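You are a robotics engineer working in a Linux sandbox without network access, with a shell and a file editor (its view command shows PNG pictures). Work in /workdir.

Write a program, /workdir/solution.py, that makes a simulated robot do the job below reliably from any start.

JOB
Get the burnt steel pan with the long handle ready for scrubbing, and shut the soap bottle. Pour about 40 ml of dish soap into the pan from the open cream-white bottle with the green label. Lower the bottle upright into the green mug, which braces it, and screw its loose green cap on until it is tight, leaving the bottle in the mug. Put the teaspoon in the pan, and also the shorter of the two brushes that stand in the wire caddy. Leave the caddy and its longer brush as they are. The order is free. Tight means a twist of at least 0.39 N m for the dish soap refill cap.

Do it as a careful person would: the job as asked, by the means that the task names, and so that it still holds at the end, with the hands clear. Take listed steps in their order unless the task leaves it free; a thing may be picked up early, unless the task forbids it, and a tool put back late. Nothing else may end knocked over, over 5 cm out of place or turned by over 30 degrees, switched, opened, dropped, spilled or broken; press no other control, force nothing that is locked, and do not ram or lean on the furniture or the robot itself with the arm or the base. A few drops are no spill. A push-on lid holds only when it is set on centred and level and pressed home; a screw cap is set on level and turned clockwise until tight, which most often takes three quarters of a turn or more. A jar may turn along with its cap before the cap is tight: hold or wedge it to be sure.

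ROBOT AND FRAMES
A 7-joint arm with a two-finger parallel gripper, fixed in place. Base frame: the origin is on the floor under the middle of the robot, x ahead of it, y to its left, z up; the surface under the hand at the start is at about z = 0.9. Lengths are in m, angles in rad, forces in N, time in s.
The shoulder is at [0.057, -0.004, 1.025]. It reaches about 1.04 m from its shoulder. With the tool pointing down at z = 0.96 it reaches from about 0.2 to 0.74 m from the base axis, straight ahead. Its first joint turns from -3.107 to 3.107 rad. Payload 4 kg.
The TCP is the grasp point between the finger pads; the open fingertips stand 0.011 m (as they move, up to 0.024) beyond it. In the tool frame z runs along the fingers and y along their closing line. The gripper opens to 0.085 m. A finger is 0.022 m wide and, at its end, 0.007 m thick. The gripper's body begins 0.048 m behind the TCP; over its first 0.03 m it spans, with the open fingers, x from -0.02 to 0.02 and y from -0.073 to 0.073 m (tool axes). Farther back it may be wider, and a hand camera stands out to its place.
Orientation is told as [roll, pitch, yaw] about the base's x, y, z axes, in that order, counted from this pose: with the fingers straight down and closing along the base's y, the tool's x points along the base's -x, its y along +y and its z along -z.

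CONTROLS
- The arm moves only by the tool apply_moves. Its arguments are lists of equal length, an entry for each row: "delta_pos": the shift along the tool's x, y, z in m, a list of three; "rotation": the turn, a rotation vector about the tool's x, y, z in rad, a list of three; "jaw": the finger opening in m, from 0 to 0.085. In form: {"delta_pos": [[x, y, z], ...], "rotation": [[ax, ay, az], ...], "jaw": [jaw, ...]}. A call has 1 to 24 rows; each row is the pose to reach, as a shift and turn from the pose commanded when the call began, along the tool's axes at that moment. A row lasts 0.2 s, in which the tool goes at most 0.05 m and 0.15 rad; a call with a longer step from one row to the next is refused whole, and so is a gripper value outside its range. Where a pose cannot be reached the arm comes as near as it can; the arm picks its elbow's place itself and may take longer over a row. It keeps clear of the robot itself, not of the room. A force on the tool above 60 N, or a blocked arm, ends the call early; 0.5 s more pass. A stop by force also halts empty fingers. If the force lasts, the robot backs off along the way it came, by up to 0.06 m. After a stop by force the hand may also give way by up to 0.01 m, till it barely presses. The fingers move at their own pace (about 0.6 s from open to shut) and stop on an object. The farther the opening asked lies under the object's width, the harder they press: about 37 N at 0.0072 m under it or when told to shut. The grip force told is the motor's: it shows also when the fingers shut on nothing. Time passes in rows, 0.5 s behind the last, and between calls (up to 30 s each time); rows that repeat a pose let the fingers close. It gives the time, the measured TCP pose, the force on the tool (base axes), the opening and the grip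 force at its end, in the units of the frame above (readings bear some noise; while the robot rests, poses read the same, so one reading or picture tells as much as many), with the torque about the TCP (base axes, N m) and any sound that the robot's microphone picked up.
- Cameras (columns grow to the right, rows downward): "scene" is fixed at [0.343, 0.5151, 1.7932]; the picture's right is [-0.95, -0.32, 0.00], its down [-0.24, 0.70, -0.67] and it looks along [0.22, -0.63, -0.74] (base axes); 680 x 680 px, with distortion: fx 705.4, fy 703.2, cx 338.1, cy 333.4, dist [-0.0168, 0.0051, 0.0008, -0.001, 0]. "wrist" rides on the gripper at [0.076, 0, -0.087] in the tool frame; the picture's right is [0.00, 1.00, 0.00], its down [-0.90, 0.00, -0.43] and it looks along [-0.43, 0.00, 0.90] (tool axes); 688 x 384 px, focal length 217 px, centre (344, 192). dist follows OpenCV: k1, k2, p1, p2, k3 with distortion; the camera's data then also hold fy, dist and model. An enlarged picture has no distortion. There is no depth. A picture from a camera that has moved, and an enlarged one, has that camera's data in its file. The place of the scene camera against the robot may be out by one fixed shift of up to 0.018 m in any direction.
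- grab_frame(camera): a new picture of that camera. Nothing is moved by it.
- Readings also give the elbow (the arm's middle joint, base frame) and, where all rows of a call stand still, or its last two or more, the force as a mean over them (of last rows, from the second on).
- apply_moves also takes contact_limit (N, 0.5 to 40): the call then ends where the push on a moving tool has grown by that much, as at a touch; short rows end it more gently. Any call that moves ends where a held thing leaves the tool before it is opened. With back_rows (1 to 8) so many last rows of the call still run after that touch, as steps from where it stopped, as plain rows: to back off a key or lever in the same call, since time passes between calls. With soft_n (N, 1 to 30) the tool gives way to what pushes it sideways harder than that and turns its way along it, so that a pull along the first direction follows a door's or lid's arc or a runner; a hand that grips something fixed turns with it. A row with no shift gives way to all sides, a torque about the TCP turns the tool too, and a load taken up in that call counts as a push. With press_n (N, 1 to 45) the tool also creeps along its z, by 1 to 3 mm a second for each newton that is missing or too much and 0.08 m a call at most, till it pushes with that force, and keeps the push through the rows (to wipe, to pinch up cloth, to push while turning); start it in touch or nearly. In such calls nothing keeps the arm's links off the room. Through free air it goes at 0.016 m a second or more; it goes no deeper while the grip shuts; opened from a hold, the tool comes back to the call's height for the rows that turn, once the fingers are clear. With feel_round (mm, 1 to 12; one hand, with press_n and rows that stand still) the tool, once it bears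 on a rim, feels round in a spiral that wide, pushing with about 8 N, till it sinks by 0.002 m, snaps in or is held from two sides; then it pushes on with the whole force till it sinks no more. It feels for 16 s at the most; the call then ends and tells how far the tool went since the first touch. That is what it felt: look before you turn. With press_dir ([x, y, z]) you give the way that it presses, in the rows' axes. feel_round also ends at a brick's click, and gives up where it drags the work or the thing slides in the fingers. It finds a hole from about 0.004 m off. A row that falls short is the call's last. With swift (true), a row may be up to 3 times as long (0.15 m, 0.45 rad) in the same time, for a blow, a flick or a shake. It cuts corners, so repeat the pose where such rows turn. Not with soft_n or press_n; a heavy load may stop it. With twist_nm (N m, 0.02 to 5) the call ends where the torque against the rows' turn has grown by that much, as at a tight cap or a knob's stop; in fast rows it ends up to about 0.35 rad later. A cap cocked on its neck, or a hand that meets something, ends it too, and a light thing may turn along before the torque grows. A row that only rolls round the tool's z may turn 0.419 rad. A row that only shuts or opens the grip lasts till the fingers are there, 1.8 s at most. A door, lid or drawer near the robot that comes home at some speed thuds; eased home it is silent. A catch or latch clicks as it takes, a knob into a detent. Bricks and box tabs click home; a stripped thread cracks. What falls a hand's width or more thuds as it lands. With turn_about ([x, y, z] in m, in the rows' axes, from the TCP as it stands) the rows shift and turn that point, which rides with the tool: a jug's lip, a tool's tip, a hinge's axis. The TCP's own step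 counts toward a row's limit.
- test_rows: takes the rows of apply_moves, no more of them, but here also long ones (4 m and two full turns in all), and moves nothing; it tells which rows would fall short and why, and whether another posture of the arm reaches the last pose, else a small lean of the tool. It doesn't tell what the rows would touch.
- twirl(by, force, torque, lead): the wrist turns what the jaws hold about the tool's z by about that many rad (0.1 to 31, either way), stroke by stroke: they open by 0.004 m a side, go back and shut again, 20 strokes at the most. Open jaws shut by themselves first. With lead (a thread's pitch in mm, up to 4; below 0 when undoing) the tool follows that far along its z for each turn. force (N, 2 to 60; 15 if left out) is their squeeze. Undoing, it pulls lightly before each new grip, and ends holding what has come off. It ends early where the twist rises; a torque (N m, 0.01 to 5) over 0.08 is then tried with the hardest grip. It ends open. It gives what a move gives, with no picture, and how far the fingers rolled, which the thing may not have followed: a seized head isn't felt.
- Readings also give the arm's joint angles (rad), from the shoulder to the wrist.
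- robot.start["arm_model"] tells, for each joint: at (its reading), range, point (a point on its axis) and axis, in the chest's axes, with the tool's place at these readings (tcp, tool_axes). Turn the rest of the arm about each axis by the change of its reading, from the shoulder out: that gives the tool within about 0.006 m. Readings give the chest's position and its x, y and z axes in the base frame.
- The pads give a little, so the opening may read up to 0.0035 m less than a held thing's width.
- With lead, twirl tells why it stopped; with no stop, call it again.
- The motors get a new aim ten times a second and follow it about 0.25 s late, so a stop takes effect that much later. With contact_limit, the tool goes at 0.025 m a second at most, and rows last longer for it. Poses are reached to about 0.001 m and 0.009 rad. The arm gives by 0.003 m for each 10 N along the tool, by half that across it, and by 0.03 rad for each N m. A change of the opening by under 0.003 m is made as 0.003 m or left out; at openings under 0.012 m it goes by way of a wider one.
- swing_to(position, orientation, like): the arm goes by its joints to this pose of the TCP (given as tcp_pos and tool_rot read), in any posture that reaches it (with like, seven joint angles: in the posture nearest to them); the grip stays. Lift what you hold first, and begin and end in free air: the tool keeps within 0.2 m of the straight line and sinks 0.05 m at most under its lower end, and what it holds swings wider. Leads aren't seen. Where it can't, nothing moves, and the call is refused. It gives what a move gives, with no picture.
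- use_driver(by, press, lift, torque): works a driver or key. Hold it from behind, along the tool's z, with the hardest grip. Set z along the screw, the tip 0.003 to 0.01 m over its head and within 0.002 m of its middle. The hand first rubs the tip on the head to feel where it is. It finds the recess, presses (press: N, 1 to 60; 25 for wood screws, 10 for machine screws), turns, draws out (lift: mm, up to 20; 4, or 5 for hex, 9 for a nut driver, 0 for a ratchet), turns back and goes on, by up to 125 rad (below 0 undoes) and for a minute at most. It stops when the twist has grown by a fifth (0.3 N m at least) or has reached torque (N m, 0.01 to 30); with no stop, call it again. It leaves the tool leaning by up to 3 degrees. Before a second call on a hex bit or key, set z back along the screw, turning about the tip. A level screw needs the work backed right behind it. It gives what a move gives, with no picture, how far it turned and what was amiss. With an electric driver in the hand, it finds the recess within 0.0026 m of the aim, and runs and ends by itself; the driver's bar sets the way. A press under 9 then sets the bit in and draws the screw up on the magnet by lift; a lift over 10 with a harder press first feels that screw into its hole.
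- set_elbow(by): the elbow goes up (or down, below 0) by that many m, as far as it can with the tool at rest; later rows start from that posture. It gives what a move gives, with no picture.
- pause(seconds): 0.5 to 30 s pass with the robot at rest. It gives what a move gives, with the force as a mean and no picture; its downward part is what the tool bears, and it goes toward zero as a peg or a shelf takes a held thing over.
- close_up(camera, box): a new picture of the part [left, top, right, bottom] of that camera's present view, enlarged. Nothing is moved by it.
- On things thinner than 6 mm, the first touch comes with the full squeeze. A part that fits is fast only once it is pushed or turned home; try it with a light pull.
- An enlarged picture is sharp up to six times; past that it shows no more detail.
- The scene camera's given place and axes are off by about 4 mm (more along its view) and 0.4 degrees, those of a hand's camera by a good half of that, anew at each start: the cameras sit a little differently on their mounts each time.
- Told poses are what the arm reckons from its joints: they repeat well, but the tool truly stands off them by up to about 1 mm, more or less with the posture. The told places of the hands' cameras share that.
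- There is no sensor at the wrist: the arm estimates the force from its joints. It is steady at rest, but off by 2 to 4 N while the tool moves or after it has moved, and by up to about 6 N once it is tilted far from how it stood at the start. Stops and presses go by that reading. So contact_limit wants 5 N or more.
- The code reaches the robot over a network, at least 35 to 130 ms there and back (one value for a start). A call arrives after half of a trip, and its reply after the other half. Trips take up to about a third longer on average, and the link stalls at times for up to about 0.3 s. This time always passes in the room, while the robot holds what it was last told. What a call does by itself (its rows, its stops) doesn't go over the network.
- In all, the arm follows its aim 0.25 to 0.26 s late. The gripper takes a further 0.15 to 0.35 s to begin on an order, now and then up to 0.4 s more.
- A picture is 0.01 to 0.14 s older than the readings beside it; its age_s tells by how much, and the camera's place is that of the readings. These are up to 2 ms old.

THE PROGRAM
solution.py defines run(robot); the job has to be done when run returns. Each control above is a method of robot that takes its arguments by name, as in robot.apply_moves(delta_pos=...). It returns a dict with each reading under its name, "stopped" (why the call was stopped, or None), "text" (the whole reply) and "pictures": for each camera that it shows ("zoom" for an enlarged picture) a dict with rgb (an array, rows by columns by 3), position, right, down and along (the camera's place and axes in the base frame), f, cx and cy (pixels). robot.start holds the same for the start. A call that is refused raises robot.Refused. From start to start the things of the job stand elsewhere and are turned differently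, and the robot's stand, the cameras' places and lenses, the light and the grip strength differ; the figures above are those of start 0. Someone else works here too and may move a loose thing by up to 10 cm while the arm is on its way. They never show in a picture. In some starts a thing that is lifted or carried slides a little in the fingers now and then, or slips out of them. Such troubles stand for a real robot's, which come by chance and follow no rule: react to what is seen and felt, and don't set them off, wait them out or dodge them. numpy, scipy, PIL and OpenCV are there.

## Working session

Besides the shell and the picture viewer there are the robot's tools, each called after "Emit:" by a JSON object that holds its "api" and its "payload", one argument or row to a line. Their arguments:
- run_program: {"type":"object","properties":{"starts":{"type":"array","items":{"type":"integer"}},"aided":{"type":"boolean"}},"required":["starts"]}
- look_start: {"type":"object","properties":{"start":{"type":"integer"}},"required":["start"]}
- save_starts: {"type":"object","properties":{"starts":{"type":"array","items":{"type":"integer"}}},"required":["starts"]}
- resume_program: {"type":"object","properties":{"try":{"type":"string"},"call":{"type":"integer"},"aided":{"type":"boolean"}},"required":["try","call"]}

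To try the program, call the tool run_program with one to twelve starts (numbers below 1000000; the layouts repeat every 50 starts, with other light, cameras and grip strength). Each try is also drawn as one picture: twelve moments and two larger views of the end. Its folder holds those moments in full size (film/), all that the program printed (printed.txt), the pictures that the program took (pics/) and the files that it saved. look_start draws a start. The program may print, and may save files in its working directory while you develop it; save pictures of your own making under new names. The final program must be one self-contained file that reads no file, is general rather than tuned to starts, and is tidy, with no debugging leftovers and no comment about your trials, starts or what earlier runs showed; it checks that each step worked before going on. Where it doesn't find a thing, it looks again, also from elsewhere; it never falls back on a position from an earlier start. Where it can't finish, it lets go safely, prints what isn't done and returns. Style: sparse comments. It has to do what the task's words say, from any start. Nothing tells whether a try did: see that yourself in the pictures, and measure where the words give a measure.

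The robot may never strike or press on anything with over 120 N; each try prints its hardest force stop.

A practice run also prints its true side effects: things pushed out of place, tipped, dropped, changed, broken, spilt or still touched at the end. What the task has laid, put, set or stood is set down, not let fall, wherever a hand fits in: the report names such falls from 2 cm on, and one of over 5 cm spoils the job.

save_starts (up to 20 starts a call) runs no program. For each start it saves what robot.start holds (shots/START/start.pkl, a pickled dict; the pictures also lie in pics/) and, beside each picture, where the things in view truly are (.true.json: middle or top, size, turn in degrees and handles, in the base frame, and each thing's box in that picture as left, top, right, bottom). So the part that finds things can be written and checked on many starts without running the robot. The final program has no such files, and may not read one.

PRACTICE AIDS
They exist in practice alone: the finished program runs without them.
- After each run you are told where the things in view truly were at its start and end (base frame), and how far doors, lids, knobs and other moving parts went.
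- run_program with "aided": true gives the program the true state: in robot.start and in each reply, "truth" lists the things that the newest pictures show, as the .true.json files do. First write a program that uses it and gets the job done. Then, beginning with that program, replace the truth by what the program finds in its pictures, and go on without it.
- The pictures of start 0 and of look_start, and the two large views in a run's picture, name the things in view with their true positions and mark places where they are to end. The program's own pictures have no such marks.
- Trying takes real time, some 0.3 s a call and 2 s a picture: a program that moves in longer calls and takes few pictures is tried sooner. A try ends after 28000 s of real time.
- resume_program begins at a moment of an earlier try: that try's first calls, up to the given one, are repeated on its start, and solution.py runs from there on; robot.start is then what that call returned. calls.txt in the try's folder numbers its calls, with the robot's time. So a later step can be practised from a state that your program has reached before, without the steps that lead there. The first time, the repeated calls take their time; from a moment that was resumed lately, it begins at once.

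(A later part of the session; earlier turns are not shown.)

```bash
cd /workdir/dev; cat src/b_arm.py; cat rec.py
```

```text
def post_distance(P, centre, radius, top):
    out = np.hypot(P[:, 0] - centre[0], P[:, 1] - centre[1]) - radius
    return corner_distance(out, P[:, 2] - COUNTER - top)


def corner_distance(*gaps):
    gaps = np.array(gaps)
    return np.linalg.norm(np.maximum(gaps, 0), axis=0) + np.minimum(gaps.max(axis=0), 0)


def rod_distance(P, a, b, radius):
    along = np.clip((P - a) @ (b - a) / ((b - a) @ (b - a)), 0, 1)
    return np.linalg.norm(P - a - along[:, None] * (b - a), axis=1) - radius


class World:
    """Where the things were last seen, and how near a set of spheres comes to them."""

    def __init__(self):
        self.at = {}
        self.facing = {}
        self.inward = None
        self.spots = []

    def braced(self):
        return {"bottle", "mug"} <= set(self.at) and apart(self.at["bottle"], self.at["mug"]) < MUG_R

    def note(self, name, place, facing):
        """Takes in a sighting; the mug goes with the bottle that stands in it."""
        if name == "bottle" and self.braced():
            self.at["mug"] = above(place + (self.at["mug"] - place) * 0.002 / max(apart(self.at["mug"], place), 0.002))
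        self.at[name], self.facing[name] = place, facing

    def along(self):
        """The direction along the wall from the pan toward the caddy."""
        left = np.cross(UP, self.inward)
        return left * np.sign((self.at["caddy"] - self.at["pan"]) @ left)

    def distances(self, P):
        at, facing = self.at, self.facing
        yield "counter", P[:, 2] - COUNTER
        if "bottle" in at:
            for radius, top in ((BOTTLE_R, 0.145), (0.027, 0.163), (0.02, 0.2)):
                yield "bottle", post_distance(P, at["bottle"], radius, top)
        if "mug" in at:
            yield "mug", post_distance(P, at["mug"], MUG_R, MUG_H)
            yield "mug", post_distance(P, at["mug"] + 0.06 * heading(facing["mug"]), 0.017, 0.085)
        if "cap" in at:
            yield "cap", post_distance(P, at["cap"], CAP_R, CAP_H)
        for name, radius in (("spoon", 0.012), ("brush", 0.035)):
            if name in at:
                half = 0.06 * heading(facing.get(name) or 0.0)
                yield name, rod_distance(P, at[name] - half, at[name] + half, radius)
        if "pan" in at:
            wall = np.abs(np.hypot(*(P - at["pan"]).T[:2]) - PAN_R + 0.003) - 0.004
            yield "pan", corner_distance(wall, P[:, 2] - COUNTER - PAN_H)
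            way = heading(facing["pan"])
            yield "pan", rod_distance(P, above(at["pan"], 0.056) + PAN_R * way,
                                      above(at["pan"], 0.087) + (PAN_REACH - 0.01) * way, 0.013)
        if self.inward is None:
            return
        depth = P @ self.inward
        yield "wall", max(at["pan"] @ self.inward + PAN_R, at["caddy"] @ self.inward + 0.12) - depth
        front, side, height = at["caddy"] @ self.inward - depth, (P - at["caddy"]) @ self.along(), P[:, 2] - COUNTER
        for reach, half, top in ((0.04, 0.155, 0.095), (0.012, 0.142, 0.165), (0.045, 0.12, 0.165)):
            yield "caddy", corner_distance(front - reach, np.abs(side) - half, height - top)
        yield "caddy", corner_distance(front - 0.04, np.abs(side - 0.03) - 0.08, height - 0.25)
        yield "tap", corner_distance(front - 0.22, np.abs(side - 0.2) - 0.04, height - 0.40)

    def clearance(self, spheres, skip=()):
        return min((float((d - spheres[:, 3]).min()) for name, d in self.distances(spheres[:, :3]) if name not in skip),
                   default=1.0)


def between(a, b, step, swivel):
    """Poses from a to b, at most a step and a swivel apart."""
    spin = turn_of(a[1].T @ b[1])
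    count = int(max(1, np.ceil(np.linalg.norm(b[0] - a[0]) / step), np.ceil(np.linalg.norm(spin) / swivel)))
    return [(a[0] + (b[0] - a[0]) * k / count, a[1] @ turn(spin * k / count)) for k in range(1, count + 1)]


def through(poses, step, swivel):
    return poses[:1] + [pose for a, b in zip(poses, poses[1:]) for pose in between(a, b, step, swivel)]


def placed(spheres, p, R):
    return np.c_[spheres[:, :3] @ R.T + p, spheres[:, 3]]


LIFTS = ((0, 0), (0, 0.04), (0.3, 0), (0.3, 0.05), (0, 0.1), (0.6, 0), (0.6, 0.06), (0.3, 0.12), (0, 0.18))


class Arm:
    def __init__(self, robot, world):
        self.robot, self.world = robot, world
        self.model = Kinematics(robot.start)
        self.jaw = OPEN
        self.load = NOTHING
        self.note(robot.start)

    def note(self, reply):
        self.p = np.array(reply["tcp_pos"])
        self.R = Rotation.from_euler("xyz", reply["tool_rot"]).as_matrix() @ DOWNWARD
        self.q = np.array(reply["joint angles"])
        self.width = reply["gripper_width"]
        self.force, self.torque = np.array(reply.get("mean force", reply["force"])), np.array(reply["torque"])
        self.time = reply["t"]
        self.stopped = reply["stopped"]

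    def rows(self, poses, **options):
        self.note(self.robot.apply_moves(delta_pos=[(self.R.T @ (p - self.p)).tolist() for p, _ in poses],
                                         rotation=[turn_of(self.R.T @ R).tolist() for _, R in poses],
                                         jaw=[float(self.jaw)] * len(poses), **options))

    def trace(self, poses, step=0.04, swivel=0.12, **options):
        """Moves through the poses; False where the arm was stopped or fell short."""
        path = through([(self.p, self.R)] + poses, step, swivel)[1:]
        size = int(np.ceil(len(path) / np.ceil(len(path) / 24)))
        for k in range(0, len(path), size):
            part = path[k:k + size]
            self.rows(part, **options)
            if not self.stopped and not self.near(*part[-1], 0.006, 0.025) and self.near(*part[-1], 0.03, 0.1):
                self.rows(part[-1:], **options)
            if self.stopped or not self.near(*part[-1], 0.006, 0.025):
                return False
        return True

    def move(self, poses, **options):
        if not self.trace(poses, **options):
            raise Trouble("the arm was stopped on its way" if self.stopped else "the arm did not get to its pose")

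    def go(self, p, R=None, **options):
        return self.trace([(p, self.R if R is None else R)], **options)

    def near(self, p, R, shift, angle):
        return np.linalg.norm(p - self.p) < shift and np.linalg.norm(turn_of(self.R.T @ R)) < angle

    def settle(self, p, R, shift=0.001, angle=0.008):
        for _ in range(4):
            if self.near(p, R, shift, angle):
                return
            self.go(p, R)

    def feel(self, p, R=None, limit=6.0, step=0.003):
        """Creeps toward the pose; True where something was touched on the way."""
        self.go(p, R, step=step, contact_limit=limit)
        return bool(self.stopped)

    def withdraw(self, p):
        """Draws the hand off a thing; parting from it can end the first call."""
        self.go(p, step=0.02) or self.go(p, step=0.02)

    def grip(self, jaw):
        if jaw != self.jaw:
            self.jaw = jaw
            self.rows([(self.p, self.R)] * 2)

    def wait(self, seconds):
        self.note(self.robot.pause(seconds=seconds))

    def body(self, p, R, q=None, jaw=None):
        """Spheres over the hand and its load and, given a posture, over the arm's links."""
        parts = [placed(np.vstack([hand_spheres(self.width if jaw is None else jaw), self.load]), p, R)]
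        if q is not None:
            shoulder, elbow, wrist = self.model.forward(q)[2][1::2]
            parts += [beads(shoulder, elbow, 0.052, 10)[2:], beads(elbow, wrist, 0.052, 8)]
        return np.vstack(parts)

    def room(self, poses, skip=(), jaw=None, q=None):
        """The least clearance along the poses and the postures that reach them; -1 where one is out of reach."""
        least, postures = 1.0, []
        for p, R in poses:
            q = self.model.solve(p, R) if q is None else self.model.follow(q, p, R)
            if q is None or self.model.margin(q) < 0.06:
                return -1.0, None
            least = min(least, self.world.clearance(self.body(p, R, q, jaw), skip))
            postures.append(q)
        return least, np.array(postures)

    def choose(self, options, skip=(), jaw=None, onward=False, need=0.003, enough=0.03, nimble=True):
        """Of (cost, poses, label) options, the poses and label with most room and ease for the arm."""
        best, chosen = -np.inf, None
        for cost, poses, label in sorted(options, key=lambda option: option[0]):
            if 2.0 - cost <= best:
                break
            path = through([(self.p, self.R)] * onward + poses, 0.06, 0.25)[onward:]
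            room, postures = self.room(path, skip, jaw, self.q if onward else None)
            if room < need:
                continue
            ease = min(min(self.model.margin(q) + 0.1, abs(q[5]) if nimble else 1.0) for q in postures)
            rating = np.sqrt(min(room / enough, 1.0)) + min(ease / 0.35, 1.0) - cost
            if rating > best:
                best, chosen = rating, (poses, label)
        if chosen is None:
            raise Trouble("there is no room for the hand")
        return chosen

    def stations(self, a, b, splits=2):
        """Postures to swing through from a to b, so that the hand does not sag on its way."""
        middle = (a + b) / 2
        ends = [self.model.forward(q)[0][2] for q in (a, b)]
        lowest = min(self.model.forward(q)[0][2] for q in np.linspace(a, b, 7))
        p, R = self.model.forward(middle)[:2]
        if splits == 0 or lowest > min(ends) - 0.03:
            return [b]
        middle = self.model.follow(middle, np.r_[p[:2], np.mean(ends)], R)
        return [b] if middle is None else self.stations(a, middle, splits - 1) + self.stations(middle, b, splits - 1)

    def swing_room(self, stations):
        postures = [q for a, b in zip(stations, stations[1:]) for q in np.linspace(a, b, int(np.abs(b - a).max() / 0.08) + 3)]
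        return min(self.world.clearance(self.body(*self.model.forward(q)[:2], q)) for q in postures)

    def swing(self, q, splits=2):
        p, R = self.model.forward(q)[:2]
        try:
            self.note(self.robot.swing_to(position=p.tolist(), like=q.tolist(),
                                          orientation=Rotation.from_matrix(R @ DOWNWARD).as_euler("xyz").tolist()))
        except self.robot.Refused:
            self.stopped = None
            return splits > 0 and self.swing((self.q + q) / 2, splits - 1) and self.swing(q, splits - 1)
        return not self.stopped

    def raised(self, p, R, q, height):
        """The pose lifted to that height, leant and drawn back as far as reach and room require, and its posture."""
        out, side = heading(self.model.radial(p) + np.array([0, np.pi / 2]))
        need = min(0.02, self.room([(p, R)], q=q)[0] - 0.003)
        most, found = -1.0, ((p, R), q)
        for lean, back in LIFTS:
            top = above(p, max(height, p[2] - COUNTER)) - back * out, turn(-lean * side) @ R
            room, postures = self.room(between((p, R), top, 0.05, 0.2), q=q)
            if postures is not None and room > need:
                room = self.world.clearance(self.body(*top, postures[-1]))
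                if room > most + 0.005:
                    most, found = room, (top, postures[-1])
                if most > 0.03:
                    break
        return found

    def rise(self):
        """Lifts the hand to above the tallest of the loose things."""
        if self.p[2] < COUNTER + 0.23:
            self.go(*self.raised(self.p, self.R, self.q, 0.26)[0], step=0.03)

    def travel(self, p, R, detour=True):
        """Goes through free air to the pose, over whatever is in the way."""
        goal = self.model.solve(p, R)
        if goal is None:
            raise Trouble("a pose is out of reach")
        routes = []
        for height in (0.0, 0.16, 0.24, 0.30, 0.36):
            (first, a), (second, b) = self.raised(self.p, self.R, self.q, height), self.raised(p, R, goal, height)
            room, postures = self.room(between(first, second, 0.04, 0.12), q=a)
            if room > 0 and np.abs(np.diff([a, *postures, b], axis=0)).max() < 0.4:
                routes.append((min(room, 0.035) + 0.002, [first, second], []))
            stations = self.stations(a, b)
            routes.append((min(self.swing_room([a] + stations), 0.035), [first], stations))
            if max(route[0] for route in routes) >= 0.035:
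                break
        room, poses, stations = max(routes, key=lambda route: route[0])
        if room < 0.004 and detour:
            azimuth = self.model.radial((self.p + p) / 2)
            self.travel(above(self.model.shoulder + 0.5 * heading(azimuth), 0.36), tool_axes(azimuth, 0.9), False)
            return self.travel(p, R, False)
        if room < 0.004:
            raise Trouble("no free way was found")
        if not self.near(*poses[-1], 0.003, 0.015):
            self.move(poses)
        for q in stations:
            if not self.swing(q) and (self.stopped or not self.go(*self.model.forward(q)[:2])):
                raise Trouble("the arm was stopped on its way")
        if not self.near(p, R, 0.003, 0.015):
            self.move([(p, R)], step=0.03)


import pickle, sys, traceback
NAMES={'bottle':'dish soap refill bottle','pan':'burnt milk pan','mug':'used mug','spoon':'used teaspoon','brush':'coconut fibre pot brush','cap':'dish soap refill cap','long':'wooden dish brush','wire':'wire sink caddy'}
REC=None
KNOWN='t,tcp_pos,tool_rot,force,mean force,torque,gripper_width,finger_force,joint angles,elbow,chest position,chest axes,joints allow a turn about the tool\'s z of'.split(',')
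def log(*a):
    REC.lines.append('  '+' '.join(str(x) for x in a))
def say(*a):
    log(*a);print(*a)
class Rec:
    def __init__(s,robot):
        s.r=robot;s.start=robot.start;s.Refused=robot.Refused;s.T={};s.n=0;s.lines=[];s.shots=[];s.take('start',{},robot.start)
    def take(s,name,kw,o):
        if 'tcp_pos' in o: s.last=o
        f=sys._getframe();tags=[]
        while f:
            n=f.f_code.co_name
            if n not in ('take','call','run','rows','trace','<listcomp>','run0','attempt') and f.f_code.co_filename==s.take.__code__.co_filename:
                tags.append(n+(':'+f.f_locals['name'] if isinstance(f.f_locals.get('name'),str) else ''))
            f=f.f_back
        tag='/'.join(tags[::-1]);ch=[];seen=[]
        for t in o.get('truth') or []:
            for k,v in NAMES.items():
                if t['name']==v:
                    old=s.T.get(k);s.T[k]=t;seen.append(k)
                    if not old or old['centre']!=t['centre'] or old['yaw']!=t['yaw'] or old['tilt']!=t['tilt']:
                        ch.append('%s%s y%d t%d'%(k,t['centre'],t['yaw'],t['tilt']))
                    if old and np.linalg.norm(np.subtract(old['centre'],t['centre']))>0.012 and s.last['finger_force']<1 and 'lay' not in tag:
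                        print('JUMP',s.n,tag,k,old['centre'],t['centre'],t['tilt'])
        s.lines.append('%d %.1f %s %s p%s w%.4f F%s %s %s %s'%(s.n,o.get('t',0),name,tag,o.get('tcp_pos'),o.get('gripper_width',0),o.get('force'),(o.get('stopped') or '')[:70],' '.join(l for l in o.get('text','').split('\n') if 'tcp_pos' in o and s.n and l.split(':')[0] not in KNOWN and not l.startswith('stopped'))[:200],' '.join(ch)))
        for c in o.get('pictures') or {}:
            s.shots.append(dict(n=s.n,cam=c,of=kw.get('camera',c),tag=tag,T=dict(s.T),seen=seen,**{k:s.last.get(k) for k in ('tcp_pos','tool_rot','joint angles','gripper_width')}))
    def __getattr__(s,name):
        def call(**kw):
            s.n+=1
            try: o=getattr(s.r,name)(**kw)
            except s.Refused as e:
                s.lines.append('%d REFUSED %s %s'%(s.n,name,e));s.n-=1;raise
            s.take(name,kw,o);return o
        return call
SNAP={}
def snap(job):
    d=lambda o:{k:v for k,v in o.__dict__.items() if k not in ('robot','arm','world','eyes','plan','model','lens','hold','rims','planes','scenes','recalibrate')}
    SNAP[REC.n]=pickle.dumps(dict(job=d(job),arm=d(job.arm),eyes=d(job.eyes),world=d(job.world)))
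_attempt=Job.attempt
def attempt(job,step,tries):
    def run0():
        snap(job);log('STEP',step.__name__,REC.n);return step()
    run0.__name__=step.__name__
    return _attempt(job,run0,tries)
Job.attempt=attempt
run0=run
def run(robot):
    global REC
    REC=Rec(robot)
    try: run0(REC)
    except Exception: log(traceback.format_exc());print(traceback.format_exc()[-200:])
    pickle.dump(SNAP,open('snap.pkl','wb'));open('log.txt','w').write('\n'.join(REC.lines)+'\n');pickle.dump((REC.shots,{k:v for k,v in robot.start.items() if k!='pictures'}),open('shots.pkl','wb'))
```

```bash
cd /workdir/dev; cat src/g_job.py
```

```text
class Job:
    def __init__(self, robot):
        self.world = World()
        self.arm = Arm(robot, self.world)
        self.eyes = Eyes(robot, self.arm, self.world)
        self.plan = Planner(self.arm, self.world)
        self.held = self.rest = self.hold = self.full = self.floor = None
        self.poured, self.eagerness = 0.0, 6.0
        self.twists, self.missed = [], {}

    def close_in(self, name, ready, grasp):
        """Goes from the ready pose to the grasp, as long as the thing is seen to stay where it was."""
        arm, world = self.arm, self.world
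        planned = world.at[name]
        # Near pictures aren't asked again where they have once missed a thing that had not moved.
        sure = name in self.missed and apart(self.missed.pop(name), planned) < 0.005
        for share in (1 / 3, 2 / 3, 1.0) if name == "bottle" else (1.0,):
            if not (sure or self.eyes.check(name, 0.007)):
                return False
            p = ready[0] + share * (grasp[0] - ready[0]) + (world.at[name] - planned) * [1, 1, 0]
            if arm.feel(p, grasp[1], limit=12.0, step=0.005):
                return False
        arm.settle(p, grasp[1])
        return sure or self.eyes.check(name, 0.007)

    def clasp(self, name):
        arm = self.arm
        arm.grip(0.0)
        self.held, self.rest = name, (arm.p, arm.R)
        if not self.holding():
            raise Trouble(f"the fingers did not close on the {name}")

    def holding(self):
        return abs(self.arm.width - WIDTHS[self.held]) < 0.0045

    def take(self, name, ready, grasp):
        place, facing = self.world.at[name], self.world.facing.get(name)
        self.arm.grip(JAWS[name])
        self.arm.travel(*ready)
        if not self.close_in(name, ready, grasp):
            self.arm.go(*ready, step=0.02)
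            self.world.note(name, place, facing)
            self.missed[name] = place
            raise Trouble(f"the {name} was not where the hand went for it")
        self.clasp(name)

    def lift(self, poses, step=0.015):
        if not self.arm.trace(poses, step=step) or not self.holding():
            raise Trouble(f"the {self.held} did not come up with the hand")
        self.world.at.pop(self.held, None)

    def release(self):
        """Opens the fingers and draws them back."""
        arm = self.arm
        arm.grip(max(JAWS[self.held], min(arm.width + 0.01, OPEN)))
        self.world.at[self.held] = above(arm.p)
        self.held, arm.load = None, NOTHING
        arm.withdraw(arm.p - 0.08 * arm.R[:, 2])

    def put_down(self):
        """Sets the held thing down on a free spot of the counter."""
        arm = self.arm
        spot = self.plan.free_spot(0.04)
        if self.held == "bottle":
            way, azimuth = self.plan.stand(self.hold, spot, ("counter",))
            arm.move(way, step=0.025, swivel=0.09)
            p, R = self.hold.upright(spot - 0.01 * UP, azimuth)
        else:
            over, (p, R) = self.plan.set_down(self.rest, spot, JAWS[self.held])
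            arm.travel(*over)
        arm.feel(p - 0.001 * UP, R, limit=7.0, step=0.005)
        self.release()

    def let_go(self):
        """Frees the hand after a trouble and lifts it clear."""
        arm = self.arm
        arm.wait(1.0)
        if self.held and self.holding() and apart(arm.p, self.rest[0]) > 0.02:
            with contextlib.suppress(Trouble):
                self.put_down()
        if self.held:
            if arm.width > 0.003:
                arm.feel(np.r_[arm.p[:2], self.rest[0][2]], limit=7.0, step=0.005)
            self.release()
        arm.rise()
        arm.grip(OPEN)

    def gauge(self, view):
        p, R = view.hand()
        level = soap_level(view, p + R @ self.hold.seen, R @ self.hold.axis)
        return level and millilitres(level)

    def take_bottle(self):
        """Grips the standing bottle and reads how much has been poured from it."""
        self.eyes.find("bottle")
        self.take("bottle", *self.plan.bottle_grasp())
        seen, view = self.eyes.gripped_mouth()
        self.hold = Hold(seen, view.hand()[1].T @ UP)
        self.arm.load = self.hold.spheres()
        volume = self.gauge(view)
        if volume is None:
            raise Trouble("the soap in the bottle is not seen")
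        self.full = self.full or volume
        self.poured = self.full - volume
        say("standing", round(volume, 1), round(self.poured, 1))

    def regard_bottle(self):
        """Whether the bottle has kept its place in the fingers, and the millilitres in it."""
        seen, view = self.eyes.held_mouth(self.hold.seen)
        steady = self.hold.steady(seen)
        log("held", (1000 * (seen - self.hold.seen)).round(1))
        self.hold = self.hold.slid(seen)
        self.arm.load = self.hold.spheres()
        return steady, self.gauge(view)

    def carry(self, poses, name):
        self.arm.move(poses, step=0.025, swivel=0.09)
        if self.eyes.moved(name):
            raise Trouble(f"the {name} has been moved")

    def slant(self):
        return np.arccos(min((self.arm.R @ self.hold.axis)[2], 1.0))

    def tip(self, stance, wanted):
        """Holds the bottle over its brim for as long as the wanted millilitres need; gives the excess and the time."""
        arm, volume = self.arm, self.full - self.poured
        brim = brim_angle(volume)
        angle = brim_angle(volume + self.eagerness - optimize.brentq(lambda x: outflow(x, 3.9) - wanted, 1, 300))

        def rolled(angles):
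            return [self.hold.tipped(*stance, a) for a in angles]

        try:
            self.carry(rolled(np.linspace(0, brim - 0.25, 15)), "pan")
            arm.move(rolled([brim - 0.15, brim - 0.06, brim]))
            arm.trace(rolled([angle]))
            excess = max(volume - capacity(self.slant()) + self.eagerness, 1.0)
            seconds = 0.9 + 0.2 * np.arange(20)
            count = int(np.abs(outflow(excess, seconds) - wanted).argmin())
            self.poured += outflow(excess, seconds[count])
            back = through([(arm.p, arm.R)] + rolled(self.slant() - 0.1 * np.arange(1, 6)), 0.04, 0.14)[1:6]
            arm.rows([(arm.p, arm.R)] * count + back)
        finally:
            arm.trace(rolled(np.linspace(max(self.slant() - 0.1, 0.0), 0, 10)))
        arm.wait(1.0)
        return excess, seconds[count]

    def pour(self):
        """Pours dose by dose; False where the reading is in doubt or the bottle needs a new grip."""
        first = self.hold
        for _ in range(8):
            poured, lacking = self.poured, DOSE - self.poured
            if lacking < LEEWAY:
                return True
            way, stance = self.plan.pour(self.hold, brim_angle(self.full - poured) + 0.12)
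            self.arm.move(way, step=0.025, swivel=0.09)
            steady, before = self.regard_bottle()
            if np.linalg.norm(self.hold.seen - first.seen) > 0.015:
                break
            if not steady:
                continue
            excess, seconds = self.tip(stance, 0.88 * lacking - 1.0)
            steady, after = self.regard_bottle()
            say("dose", stance[2], round(excess), round(seconds, 1), round(self.poured - poured), before and round(before, 1), after and round(after, 1), steady)
            expected = self.poured - poured
            if not (steady and before and after and 0.7 * expected - 2.5 < before - after < 1.3 * expected + 6):
                break
            self.poured = poured + (1 - FILM) * (before - after)
            self.eagerness += optimize.brentq(lambda x: outflow(x, seconds) - max(before - after, 2.0), 1, 500) - excess
        return False

    def stand_in_mug(self):
        """Lowers the bottle till it stands, trying round about where it meets the mug's rim."""
        arm, place = self.arm, above(self.world.at["mug"], MUG_FLOOR)
        way, azimuth = self.plan.stand(self.hold, place, ("counter", "mug", "cap", "spoon"))
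        self.carry(way, "mug")
        for ahead, aside in ((0, 0), (1, 0), (-1, 0), (0, 1), (0, -1), (2, 0), (-2, 0)):
            self.regard_bottle()
            spot = place + 0.004 * turn(azimuth * UP) @ [ahead, aside, 0]
            over = self.hold.upright(above(spot, MUG_H + 0.01), azimuth)
            arm.settle(*over)
            arm.feel(*self.hold.upright(above(spot, -0.004), azimuth), limit=7.0, step=0.005)
            log("foot", (arm.p + arm.R @ self.hold.foot).round(4))
            if not self.holding():
                break
            if (arm.p + arm.R @ self.hold.foot)[2] < COUNTER + 0.02:
                return
            arm.go(*over, step=0.01)
        raise Trouble("the bottle does not go down into the mug")

    def soap(self):
        self.eyes.find("pan")
        if not self.world.braced():
            self.eyes.find("mug")
        self.take_bottle()
        measured = self.world.braced() and self.poured > DOSE - LEEWAY
        if not measured:
            self.lift([(above(self.arm.p, BOTTLE_GRIP_H + CARRY_H), self.arm.R)])
            measured = self.pour()
            self.stand_in_mug()
        self.release()
        if not self.eyes.bottle_in_mug():
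            self.eyes.find("mug")
            raise Trouble("the bottle does not stand in the mug")
        if not measured:
            raise Trouble("the dose is not measured out")

    def right_cap(self):
        """Finds the cap and, where it has fallen over, turns it till it lies on its opening."""
        for _ in range(5):
            self.arm.grip(OPEN)
            self.eyes.find("cap")
            opening = self.eyes.cap_opening()
            if opening[2] < -0.5:
                return
            grasp, rest = self.plan.cap_turn(opening)
            self.take("cap", *grasp)
            self.lift([(self.arm.p + 0.05 * UP, self.arm.R)])
            self.rest = rest
            self.put_down()
        raise Trouble("the cap does not come to lie on its opening")

    def slip_on(self, under, R):
        """Feels for the neck's rim, hooks the slanted cap over it and levels it; gives the opening's place, or None."""
        arm, mouth = self.arm, self.world.at["bottle"] + BOTTLE_H * UP
        way = unit(R[:, 0] * [1, 1, 0])

        def pose(ahead, height, slant=0.0):
            slanted = R @ turn([0, -slant, 0])
            return mouth + ahead * way + height * UP - slanted @ under, slanted

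        arm.move([pose(0.011, 0.02)], step=0.02)
        if not arm.feel(*pose(0.011, -0.013), step=0.002):
            return None
        under = under + (mouth - arm.p - arm.R @ under)[2] * R.T @ UP
        arm.move([pose(0.004, 0.012)], step=0.01)
        under = self.eyes.held_cap(under)
        arm.move([pose(0.004, 0.012, CAP_SLANT)])
        hooked = [pose(0.004, 0.001, CAP_SLANT)] * 2 + [pose(-0.0025, -0.001, 0.92 * CAP_SLANT)] * 2
        arm.trace(hooked + [pose(-0.0025, -0.005), pose(0.0, -0.007), pose(0.0, -0.016)], 0.002, 0.05, contact_limit=7.0)
        say("cap on", (1000 * (arm.p + arm.R @ under - mouth)).round(1), (1000 * under).round(1))
        return arm.p + arm.R @ under if (arm.p + arm.R @ under - mouth)[2] < -0.006 else None

    def set_cap(self):
        """Puts the cap on the neck, unless it is there, and gives it its first turn."""
        arm, world = self.arm, self.world
        self.eyes.find("bottle")
        if self.eyes.cap_on_bottle():
            return
        self.right_cap()
        self.take("cap", *self.plan.cap_grasp())
        level, under = arm.R, self.eyes.held_cap(arm.R.T @ (world.at["cap"] - arm.p) * [1, 0, 1])
        self.lift([(arm.p - 0.05 * arm.R[:, 2], arm.R)])
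        arm.load = np.array([[*(under + level.T @ UP * CAP_H / 2), CAP_R + 0.002]])
        R = self.plan.over_neck(level, under, CAP_SLANT, JAWS["cap"])
        ready = world.at["bottle"] + (BOTTLE_H + 0.055) * UP - R @ under - 0.018 * R[:, 0] * [1, 1, 0]
        arm.travel(ready, R)
        for _ in range(3):
            if not self.eyes.check("bottle", 0.02):
                raise Trouble("the bottle's mouth is not seen under the cap")
            centre = self.slip_on(under, R)
            if centre is not None:
                turns = [turn(-angle * UP) for angle in np.linspace(0.2, STROKE, 14)]
                arm.rows([(centre + T @ (arm.p - centre), T @ arm.R) for T in turns], press_n=15, press_dir=(-arm.R.T @ UP).tolist())
                return self.release()
            arm.move([(arm.p + 0.02 * UP, arm.R), (ready, R)], step=0.02)
        raise Trouble("the cap does not go on the neck")

    def strain(self):
        """The twists felt so far, counted from that of the cap running free."""
        return np.array(self.twists) - min(np.median(self.twists[:8] or 0.0), 0.05)

    def palm_round(self, p, R):
        """One stroke with the palm on the cap, whose push also holds the bottle fast; True once the cap is tight."""
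        arm, turned, firm = self.arm, 0.0, 0
        if arm.feel(p + 0.01 * UP, R, limit=10.0, step=0.005):
            return False
        arm.settle(p + 0.008 * UP, R)
        if not arm.feel(p - 0.008 * UP, R, step=0.002):
            return False
        arm.rows([(arm.p, arm.R)] * 8, press_n=45)
        while turned < STROKE - 0.01 and apart(arm.p, p) < 0.007 and not arm.stopped:
            # The mug creeps round under a long strain.
            if np.sum(self.strain() > 0.25) > 28:
                break
            turned = min(turned + (0.14 if any(self.strain()[-2:] > 0.2) else 0.28), STROKE)
            shift = np.r_[0.25 * (p - arm.p)[:2], np.clip(0.00025 * (arm.force[2] - PRESS), -0.003, 0.003)]
            arm.rows(between((arm.p, arm.R), (arm.p + shift, turn(-turned * UP) @ R), 0.01, 0.08))
            self.twists.append(arm.torque[2])
            log("twist", arm.torque, arm.force.round(1), (1000 * (arm.p - p)).round(1))
            firm = firm + 1 if arm.force[2] > PRESS - 7 and self.strain()[-1] > 0.15 else 0
            if firm > 6 and np.median(self.strain()[-7:]) > TIGHT:
                return not arm.stopped
        return False

    def cap(self):
        arm, world = self.arm, self.world
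        if not world.braced():
            raise Trouble("the bottle does not stand in the mug")
        self.set_cap()
        arm.grip(OPEN)
        R, tight = self.plan.over_neck(tool_axes(0.0), np.array([0.0, 0.0, CAPPED_H - BOTTLE_H - PALM]), 0.0, OPEN), False
        for _ in range(6):
            arm.travel(world.at["bottle"] + (CAPPED_H + 0.07) * UP, R)
            if not self.eyes.cap_on_bottle():
                raise Trouble("the cap is not seen on the bottle")
            if tight:
                return
            tight = self.palm_round(world.at["bottle"] + (CAPPED_H - PALM) * UP, R)
            say("twists", np.round(self.twists[-7:], 2), len(self.twists))
            arm.withdraw(above(arm.p, MUG_FLOOR + CAPPED_H + 0.07))
        raise Trouble("the cap was not felt to get tight")

    def take_rod(self, name):
        """Picks the spoon or the brush off the counter; gives its middle and the way to its head in the tool's axes."""
        arm, world = self.arm, self.world
        self.eyes.find(name)
        self.take(name, *self.plan.rod_grasp(name))
        middle, way = above(world.at[name], SIGHTS[name][0]) - arm.p, heading(world.facing[name])
        self.lift([(arm.p + 0.05 * UP, arm.R)])
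        return arm.R.T @ middle * [1, 0, 1], unit(arm.R.T @ way * [1, 0, 1])

    def draw_brush(self, axis):
        """Draws the short brush out of the caddy, forward from under the long one; gives the same as take_rod."""
        arm, inward = self.arm, self.world.inward
        left = np.cross(UP, inward)
        R = tool_axes(azimuth_of(inward), 1.42, -0.6 * axis @ left)
        p = above(self.world.at["caddy"], BRUSH_GRIP_H) - 0.014 * R[:, 2]
        self.world.at.pop("brush", None)
        arm.grip(JAWS["brush"])
        arm.move([(p - 0.06 * inward, R)])
        if arm.feel(p, R, limit=10.0, step=0.005) and not arm.near(p, R, 0.004, 0.05):
            arm.go(p - 0.08 * inward, R, step=0.02)
            raise Trouble("the way to the brush is blocked")
        arm.grip(0.024)
        self.clasp("brush")
        leant = turn(-0.06 * left) @ R
        self.lift([(p + 0.03 * axis, R), (p + 0.066 * axis - 0.006 * inward, leant),
                   (p + 0.085 * axis - 0.025 * inward, leant)], step=0.005)
        self.rest = above(p, 0.03), tool_axes(0.0)
        arm.move([(arm.p - 0.1 * inward + 0.02 * UP, arm.R)], step=0.02)
        return np.array([0.0, 0.0, 0.014]), unit(R.T @ axis * [1, 0, 1])

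    def lay(self, end, along, slope, aside):
        """Stands the held rod's end on the pan's floor and lets it lean on the rim."""
        arm = self.arm
        for _ in range(4):
            over, (p, R) = self.plan.lay(end, along, slope, aside, JAWS[self.held])
            arm.travel(*over)
            if not self.eyes.moved("pan"):
                arm.feel(p + 0.025 * UP, R, limit=8.0, step=0.005) or arm.feel(p, R, limit=5.0)
                log("laid", (arm.p - p).round(4), bool(arm.stopped), arm.width)
                if not self.holding() or (arm.p[2] < p[2] + 0.03 and not self.eyes.moved("pan")):
                    return self.release()
                arm.move([over], step=0.02)
            self.eyes.find("pan")
        raise Trouble(f"the {self.held} does not go down into the pan")

    def stowed(self, name):
        """Whether the thing, let go of over the pan, has come to lie in it since the last look."""
        at, before = self.world.at, self.floor
        self.arm.grip(OPEN)
        self.floor = self.eyes.pan_floor()
        if before is None or name not in at or apart(at[name], at["pan"]) > 0.1 or not differ(before, self.floor):
            return False
        del at[name]
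        return True

    def spoon(self):
        if self.stowed("spoon"):
            return
        middle, way = self.take_rod("spoon")
        along = way * np.sign(way[0])
        self.arm.load = beads(middle - 0.06 * along, middle + 0.03 * along, 0.008, 8)
        self.lay(middle - (SPOON_L / 2 - 0.003) * along, along, 0.6, -0.022)
        if not self.stowed("spoon"):
            raise Trouble("the spoon is not seen in the pan")

    def brush(self):
        if self.stowed("brush"):
            return
        axis = self.eyes.standing_brush()
        middle, way = self.take_rod("brush") if axis is None else self.draw_brush(axis)
        along = way * np.sign(way[0])
        self.arm.load = np.vstack([beads(middle - 0.07 * way, middle + 0.02 * way, BRUSH_R, 8), [*(middle + 0.054 * way), 0.02]])
        self.lay(middle - (BRUSH_L / 2 - 0.003) * along + [0, 0, 0.007], along, 0.5, 0.01)
        if not self.stowed("brush"):
            raise Trouble("the brush is not seen in the pan")

    def attempt(self, step, tries):
        """Runs a step till it works; gives the last trouble where it never does."""
        troubles = (Trouble, ValueError, self.arm.robot.Refused)
        for _ in range(tries):
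            try:
                return step()
            except troubles as trouble:
                last = trouble
                say("TROUBLE", step.__name__, trouble, (self.arm.stopped or "")[:60])
            with contextlib.suppress(*troubles):
                self.let_go()
        return last


def run(robot):
    job = Job(robot)
    trouble = job.attempt(job.eyes.survey, 3)
    if trouble:
        print(f"Nothing is done: {trouble}.")
        return
    for step, tries, task in ((job.soap, 10, "pouring the soap and standing the bottle in the mug"),
                              (job.cap, 6, "screwing the cap on"), (job.spoon, 6, "putting the teaspoon in the pan"),
                              (job.brush, 6, "putting the short brush in the pan")):
        trouble = job.attempt(step, tries)
        if trouble:
            print(f"Not done: {task} ({trouble}).")
    job.attempt(job.let_go, 1)
```

```bash
cd /workdir/dev; cat src/e_eyes.py
```

```text
# For each thing: the height of its top, the camera's distance from that, and half the width of its close-up.
SIGHTS = {"bottle": (BOTTLE_H, 0.16, 0.05), "mug": (MUG_H, 0.23, 0.09), "cap": (CAP_H, 0.31, 0.06),
          "spoon": (0.005, 0.33, 0.11), "brush": (0.02, 0.32, 0.14), "pan": (PAN_H, 0.27, 0.13)}
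# Azimuth, reach, facing and tilt of the hand for pictures of the whole counter; the second round looks from elsewhere.
OUTLOOKS = (((-0.2, 0.25, -0.3, 0.55), (0.2, 0.36, -0.1, 0.85), (-0.75, 0.36, -0.3, 0.85), (-0.7, 0.42, -0.7, 0.15),
             (-1.1, 0.25, -1.0, 0.55)),
            ((-1.3, 0.4, -0.9, 0.5), (-0.75, 0.48, -0.4, 0.55), (-0.25, 0.42, -0.2, 0.5), (0.1, 0.3, -0.6, 0.4)))
SINK_OUTLOOKS = ((0.1, 0.36, 0.7, 1.1), (0.65, 0.36, 0.9, 1.1))


class Sighting:
    """A point that the hand's camera has measured, kept so that it can be worked out anew for a corrected camera."""

    def __init__(self, view, point):
        self.position, self.axes, self.local = view.told, view.told_axes, view.axes @ (point - view.position)

    def point(self, correction):
        return self.position + (correction[:3] + self.local @ turn(correction[3:])) @ self.axes


class Eyes:
    def __init__(self, robot, arm, world):
        self.robot, self.arm, self.world = robot, arm, world
        self.grey = {"scene": None, "wrist": None}
        self.correction = {"scene": np.zeros(6), "wrist": np.zeros(6)}
        self.lens = robot.start["pictures"]["wrist"]
        self.rims, self.planes, self.alarms, self.scenes = [], [], [], {}
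        scene = View(robot.start["pictures"]["scene"])
        self.ahead = arm.model.radial(scene.position + scene.axes[2] * (COUNTER - scene.position[2]) / scene.axes[2, 2])
        self.middle = above(arm.model.shoulder + 0.42 * heading(self.ahead - 0.3))

    def view(self, picture, camera, masked=True):
        arm, view = self.arm, View(picture, self.grey[camera], self.correction[camera])
        if camera == "scene":
            view.hide(arm.body(arm.p, arm.R, arm.q) + [0, 0, 0, 0.01])
        elif masked:
            view.hide(placed(arm.load + [0, 0, 0, 0.006], arm.p, arm.R), [block @ arm.R.T + arm.p for block in hand_blocks(arm.width)])
        return view

    def frame(self, camera):
        return self.view(self.robot.grab_frame(camera=camera)["pictures"][camera], camera)

    def close_up(self, point, half, masked=True):
        right, down, along = EYE_AXES @ (self.arm.R.T @ (point - self.arm.p) - EYE)
        scale = self.lens["f"] / max(along, 0.02)
        size = np.array(self.lens["rgb"].shape[1::-1])
        half = min(half * scale, size[1] / 2)
        middle = np.clip([self.lens["cx"] + scale * right, self.lens["cy"] + scale * down], half, size - half)
        box = np.r_[middle - half, middle + half].round().astype(int).tolist()
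        return self.view(self.robot.close_up(camera="wrist", box=box)["pictures"]["zoom"], "wrist", masked)

    def sweep(self, outlooks):
        views = []
        for azimuth, reach, facing, tilt in outlooks:
            self.arm.travel(above(self.arm.model.shoulder + reach * heading(self.ahead + azimuth), 0.38),
                            tool_axes(self.ahead + facing, tilt))
            views.append(self.frame("wrist"))
        return views

    def past_bottle(self, view):
        foot = self.world.at.get("bottle")
        if foot is not None:
            view.hide(np.vstack([beads(foot + 0.03 * UP, foot + SHOULDER_H * UP, BOTTLE_R + 0.002, 6), [*(foot + 0.18 * UP), 0.024]]))
        return view

    def locate(self, name, views, centre=None, half=0.6, rejected=()):
        """Notes the likeliest place of a thing in wide pictures; False where it is not in them."""
        at = self.world.at
        taken = [(at[other], room) for other, room in (("bottle", 0.045), ("mug", 0.05), ("pan", 0.075))
                 if other in at and other != name and {name, other} != {"bottle", "mug"}]

        def allowed(places):
            reach = np.hypot(*(places - self.arm.model.shoulder).T[:2])
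            gaps = [np.hypot(*(places - place).T[:2]) > room for place, room in taken + [(place, 0.05) for place in rejected]]
            return np.all([reach > 0.12, reach < 0.95, *gaps], axis=0)

        if name != "bottle":
            views = [self.past_bottle(view) for view in views]
        found = search(name, views, self.middle if centre is None else centre, half, allowed)
        log("locate", name, found)
        if found:
            self.world.note(name, found[0], None if name == "cap" else found[1])
        return bool(found)

    def survey(self):
        """Finds the things and the way that the counter runs."""
        world, views = self.world, []
        names = ["bottle", "mug", "pan", "cap", "spoon"]
        for outlooks in OUTLOOKS:
            if names:
                views += self.sweep(outlooks)
                scene = self.frame("scene")
                names = [name for name in names if not self.locate(name, views + [scene] * (name == "mug"))]
        if "pan" in names:
            raise Trouble("the pan was not found")
        self.grey["wrist"] = np.mean([view.grey for view in views], axis=0)
        if world.inward is None:
            self.spot_caddy(self.sweep(SINK_OUTLOOKS) + [scene])
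            ways = heading(edge_direction(views, self.middle) + np.arange(4) * np.pi / 2)
            world.inward = ways[np.argmax(ways @ (world.at["pan"] + world.at["caddy"]))]
        self.calibrate()
        self.find("pan")
        self.align_scene(scene)
        world.spots = [world.at[name] for name in ("bottle", "mug", "cap", "spoon") if name in world.at]

    def from_afar(self, point, offset):
        options = []
        for reach, tilt, aside in itertools.product((0.36, 0.42), (1.1, 0.9), (0.0, -0.3, -0.55)):
            p = above(self.arm.model.shoulder + reach * heading(self.arm.model.radial(point) + offset), 0.36)
            options.append((reach - 0.25 * (tilt + aside), [(p, tool_axes(azimuth_of(point - p) + aside, tilt))], None))
        self.arm.travel(*self.arm.choose(options, nimble=False)[0][0])
        return self.close_up(point, 0.17)

    def spot_caddy(self, wide):
        """Tries the likely places of the brushes till enlarged pictures from two sides show the short one."""
        rejected = []
        while len(rejected) < 5 and self.locate("caddy", wide, rejected=rejected):
            rejected.append(self.world.at["caddy"])
            head = above(rejected[-1], BRUSH_HEAD_H)
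            with contextlib.suppress(Trouble):
                views = [self.from_afar(head, offset) for offset in (-0.15, -0.7)]
                if self.locate("caddy", views, head, 0.25) and self.stem(views) is not None:
                    return
        raise Trouble("the brushes were not found")

    def stem(self, views):
        """Measures the short brush in the caddy; gives its axis, or None."""
        head, score = peak(lambda places: agreed(tuft_score, views, places),
                           patch(above(self.world.at["caddy"], BRUSH_HEAD_H), 0.04, 0.004))
        log("tuft", round(score, 2))
        found = fit_stem(views, head) if score > 0.3 else None
        if found:
            self.world.at["caddy"] = above(found[0])
        return found and found[1]

    def standing_brush(self):
        """The axis of the short brush from two near pictures; None where it is not in the caddy."""
        world, views = self.world, []
        side = np.cross(UP, world.inward) @ world.along()
        for offset, back, height, tilt in ((0.5, 0.2, 0.25, 1.35), (0.0, 0.17, 0.18, 1.5)):
            azimuth = azimuth_of(world.inward) + side * offset
            R = tool_axes(azimuth, tilt)
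            self.arm.travel(above(world.at["caddy"], height) - back * heading(azimuth) - R @ EYE, R)
            views.append(self.close_up(above(world.at["caddy"], 0.15), 0.1))
        return self.stem(views)

    def calibrate(self):
        """Looks at the mug from three sides, which shows how the hand's camera sits on its mount."""
        for _ in range(3):
            self.find("mug")
            self.rims = []
            for offset, tilt in ((1.57, 0.1), (0, 0.7), (-1.57, 0.1)):
                self.hover("mug", offset, tilt)
                view = self.glance("mug")
                if self.measure("mug", view, 0.015):
                    self.rims.append(Sighting(view, above(self.world.at["mug"], MUG_H)))
            if len(self.rims) == 3:
                self.recalibrate()
                self.world.at["mug"] = above(np.mean([rim.point(self.correction["wrist"]) for rim in self.rims], axis=0))
                return
        raise Trouble("the mug could not be measured")

    def recalibrate(self, *planes):
        """Takes in sightings of points in known planes: (sighting, point of the plane, normal, tolerance)."""
        self.planes += planes

        def misses(correction):
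            rims = np.array([rim.point(correction)[:2] for rim in self.rims])
            return np.r_[(rims - rims.mean(0)).ravel() / 0.0004, correction / [0.002, 0.002, 0.003, 0.003, 0.003, 0.003],
                         [(seen.point(correction) - origin) @ normal / slack for seen, origin, normal, slack in self.planes]]

        self.correction["wrist"] = optimize.least_squares(misses, np.zeros(6), x_scale=0.001, loss="soft_l1", f_scale=2).x
        log("correction", (1000 * self.correction["wrist"]).round(1), misses(self.correction["wrist"]).round(1))

    def align_scene(self, scene):
        """Shifts the fixed camera so that it sees the things where the hand's camera does."""
        def agreement(shifts):
            moves = shifts @ scene.told_axes
            return np.nansum([score(scene, self.world.at[name] - moves) for name, score in
                              (("mug", mug_score), ("cap", cap_score), ("pan", pan_rim_score)) if name in self.world.at], 0)

        self.correction["scene"] = np.r_[peak(agreement, patch(0, 0.03, 0.002))[0], 0, 0, 0]

    def hover(self, name, side=0.0, lean=0.3):
        """Brings the camera over the thing, or as nearly so as the arm reaches and its load lets it see."""
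        top, distance, _ = SIGHTS[name]
        target = self.world.at[name] + top * UP
        radial = self.arm.model.radial(target)
        options = []
        for offset, tilt, slant, past in itertools.product((0, 0.5, -0.5, 1.1, -1.1), (0.3, 0.1, 0.5, 0.7, 0.9), (0, 0.3, 0.55),
                                                           (-0.6, 0.6) if len(self.arm.load) else (0,)):
            if 0 <= tilt - slant <= max(lean, 0.5):
                azimuth = radial + side + offset
                R = tool_axes(azimuth, tilt)
                eye = target + distance * (UP - np.tan(slant) * heading(azimuth) + past * R[:, 1])
                options.append((0.1 * abs(offset) + 0.2 * abs(tilt - slant - lean) + 0.5 * slant, [(eye - R @ EYE, R)], None))
        self.arm.travel(*self.arm.choose(options, enough=0.02, nimble=False)[0][0])

    def glance(self, name):
        top, _, half = SIGHTS[name]
        return self.close_up(self.world.at[name] + top * UP, half)

    def measure(self, name, view, slack):
        """Notes where a close picture shows the thing; True where that is within the slack of where it was."""
        world = self.world
        before = world.at[name]
        found = FITS[name](view, above(before, MUG_FLOOR * (name == "bottle" and world.braced())), world.facing.get(name))
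        log("measure", name, found)
        if found:
            world.note(name, *found)
        return bool(found) and apart(before, found[0]) < slack

    def check(self, name, slack):
        return self.measure(name, self.glance(name), slack)

    def confirm(self, name):
        """Measures the thing from above; False where it is not there."""
        for _ in range(3):
            before = self.world.at[name]
            try:
                self.hover(name)
            except Trouble:
                return False
            if self.check(name, 0.02):
                if name in ("pan", "mug"):
                    self.scenes[name] = self.past_bottle(self.frame("scene"))
                return True
            if self.world.at[name] is before:
                break
        return False

    def find(self, name):
        """Looks for the thing where it was, then round about, then over the whole counter."""
        at, rejected, views = self.world.at, [], []
        known = dict(at), dict(self.world.facing)
        if name in at:
            if self.confirm(name):
                return
            self.arm.wait(2.0)
            if self.locate(name, [self.frame("wrist")], at[name], 0.15) and self.confirm(name):
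                return
        for outlooks in OUTLOOKS:
            views += self.sweep(outlooks)
            for _ in range(3):
                if not self.locate(name, views, rejected=rejected):
                    break
                if self.confirm(name):
                    return
                rejected.append(at[name])
        self.world.at, self.world.facing = known
        raise Trouble(f"the {name} was not found")

    def moved(self, name):
        """Whether the fixed camera shows that the pan or the mug stands elsewhere than when it was last found."""
        top, _, half = SIGHTS[name]
        place = self.world.at[name]
        shift = displacement(self.scenes[name], self.frame("scene"), place + top / 2 * UP, 0.7 * half)
        # The same shift from the same place is an alarm that a look from above has since disproved.
        if not shift.any() or any(apart(place, old) < 0.005 and apart(shift, by) < 0.02 for old, by in self.alarms):
            return False
        self.alarms.append((place, shift))
        self.world.at[name] = place + shift
        return True

    def held_mouth(self, guess):
        """The mouth of the bottle in the tool's axes, and the picture of it."""
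        p, R = self.arm.p, self.arm.R
        for half in (0.006, 0.018):
            view = self.close_up(p + R @ guess, NECK_R + half, masked=False)
            mouth = near_mouth(view, p + R @ guess, UP, half)
            if mouth is not None:
                p, R = view.hand()
                return R.T @ (mouth - p), view
        raise Trouble("the bottle is not seen in the hand")

    def gripped_mouth(self):
        """As held_mouth for the standing bottle, whose known height and centring also correct the camera."""
        mouth = self.world.at["bottle"] + BOTTLE_H * UP
        seen, view = self.held_mouth(self.arm.R.T @ (mouth - self.arm.p))
        p, R = view.hand()
        sighting = Sighting(view, p + R @ seen)
        if not self.planes:
            self.recalibrate((sighting, mouth, UP, 0.0007), (sighting, p, R[:, 1], 0.0005))
        view.correct(self.correction["wrist"])
        return R.T @ (sighting.point(self.correction["wrist"]) - p), view

    def bottle_in_mug(self):
        """Whether the mug's green wall shows round the lower half of the bottle, from here or from farther off."""
        foot = self.world.at["bottle"]
        for outlooks in [[]] + [[outlook] for outlook in OUTLOOKS[0]]:
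            for view in self.sweep(outlooks) + [self.frame("scene")]:
                near = heading(azimuth_of(view.position - foot) + np.linspace(-0.6, 0.6, 7))
                wall = above(foot) + (MUG_R - 0.003) * near[:, None] + np.linspace(0.012, 0.045, 6)[:, None] * UP
                share = average(ramp(green(*view.sample(wall.reshape(-1, 3))), 0.06, 0.15))
                log("in mug", np.round(share, 2))
                if share > 0.55:
                    return True
        return False

    def cap_opening(self):
        """The way that the loose cap's opening faces."""
        place, facing = self.world.at["cap"], self.world.facing["cap"]
        middle, axis = above(place, CAP_H / 2), UP
        if facing is not None:
            middle, options = above(place, CAP_R), []
            for end, aside, tilt in itertools.product((0, np.pi), (0, 0.4, -0.4), (0.7, 1.0)):
                R, axis = tool_axes(facing + end + aside, tilt), -heading(facing + end)
                eye = middle - 0.15 * heading(facing + end + aside) + 0.2 * UP
                options.append((0.5 * abs(aside), [(eye - R @ EYE, R)], axis))
                R = tool_axes(facing + end + aside + np.pi, tilt - 1.0)
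                options.append((0.5 * abs(aside), [(eye - R @ EYE, R)], axis))
            (pose,), axis = self.arm.choose(options, nimble=False)
            self.arm.travel(*pose)
        hollowness = cap_hollowness(self.close_up(middle, 0.05), middle + CAP_H / 2 * axis, axis)
        say("hollow", round(hollowness, 2), facing)
        return axis if hollowness > 0.65 else -axis

    def held_cap(self, under):
        """The middle of the held cap's opening in the tool's axes, found by shifting it at its height."""
        p, R = self.arm.p, self.arm.R
        foot, way = p + R @ under, unit(np.cross(R[:, 1], UP))
        view = self.close_up(foot + CAP_H / 2 * UP, 0.035, masked=False)
        view.hide(NOTHING, [block @ R.T + p for block in hand_blocks(self.arm.width)])
        shift, share = fit_outline([view], lambda x, _: cap_outline(view, foot + x[0] * way + x[1] * R[:, 1], foot),
                                   [0, 0], [0.01, 0.002], (0.008, 0.004, 0.002, 0.001))
        log("held cap", (1000 * shift).round(2), round(share, 2))
        if share < 0.4:
            raise Trouble("the cap does not sit level in the hand")
        return under + shift[0] * R.T @ way

    def cap_on_bottle(self):
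        """Measures the bottle by the cap on it; False where none is there."""
        found = fit_capped(self.glance("bottle"), self.world.at["bottle"])
        if found:
            self.world.note("bottle", *found)
        return bool(found)

    def pan_floor(self):
        """The floor of the pan as seen from above."""
        self.find("pan")
        return counter_map(self.glance("pan"), above(self.world.at["pan"], PAN_FLOOR), 0.06, 0.001)
```

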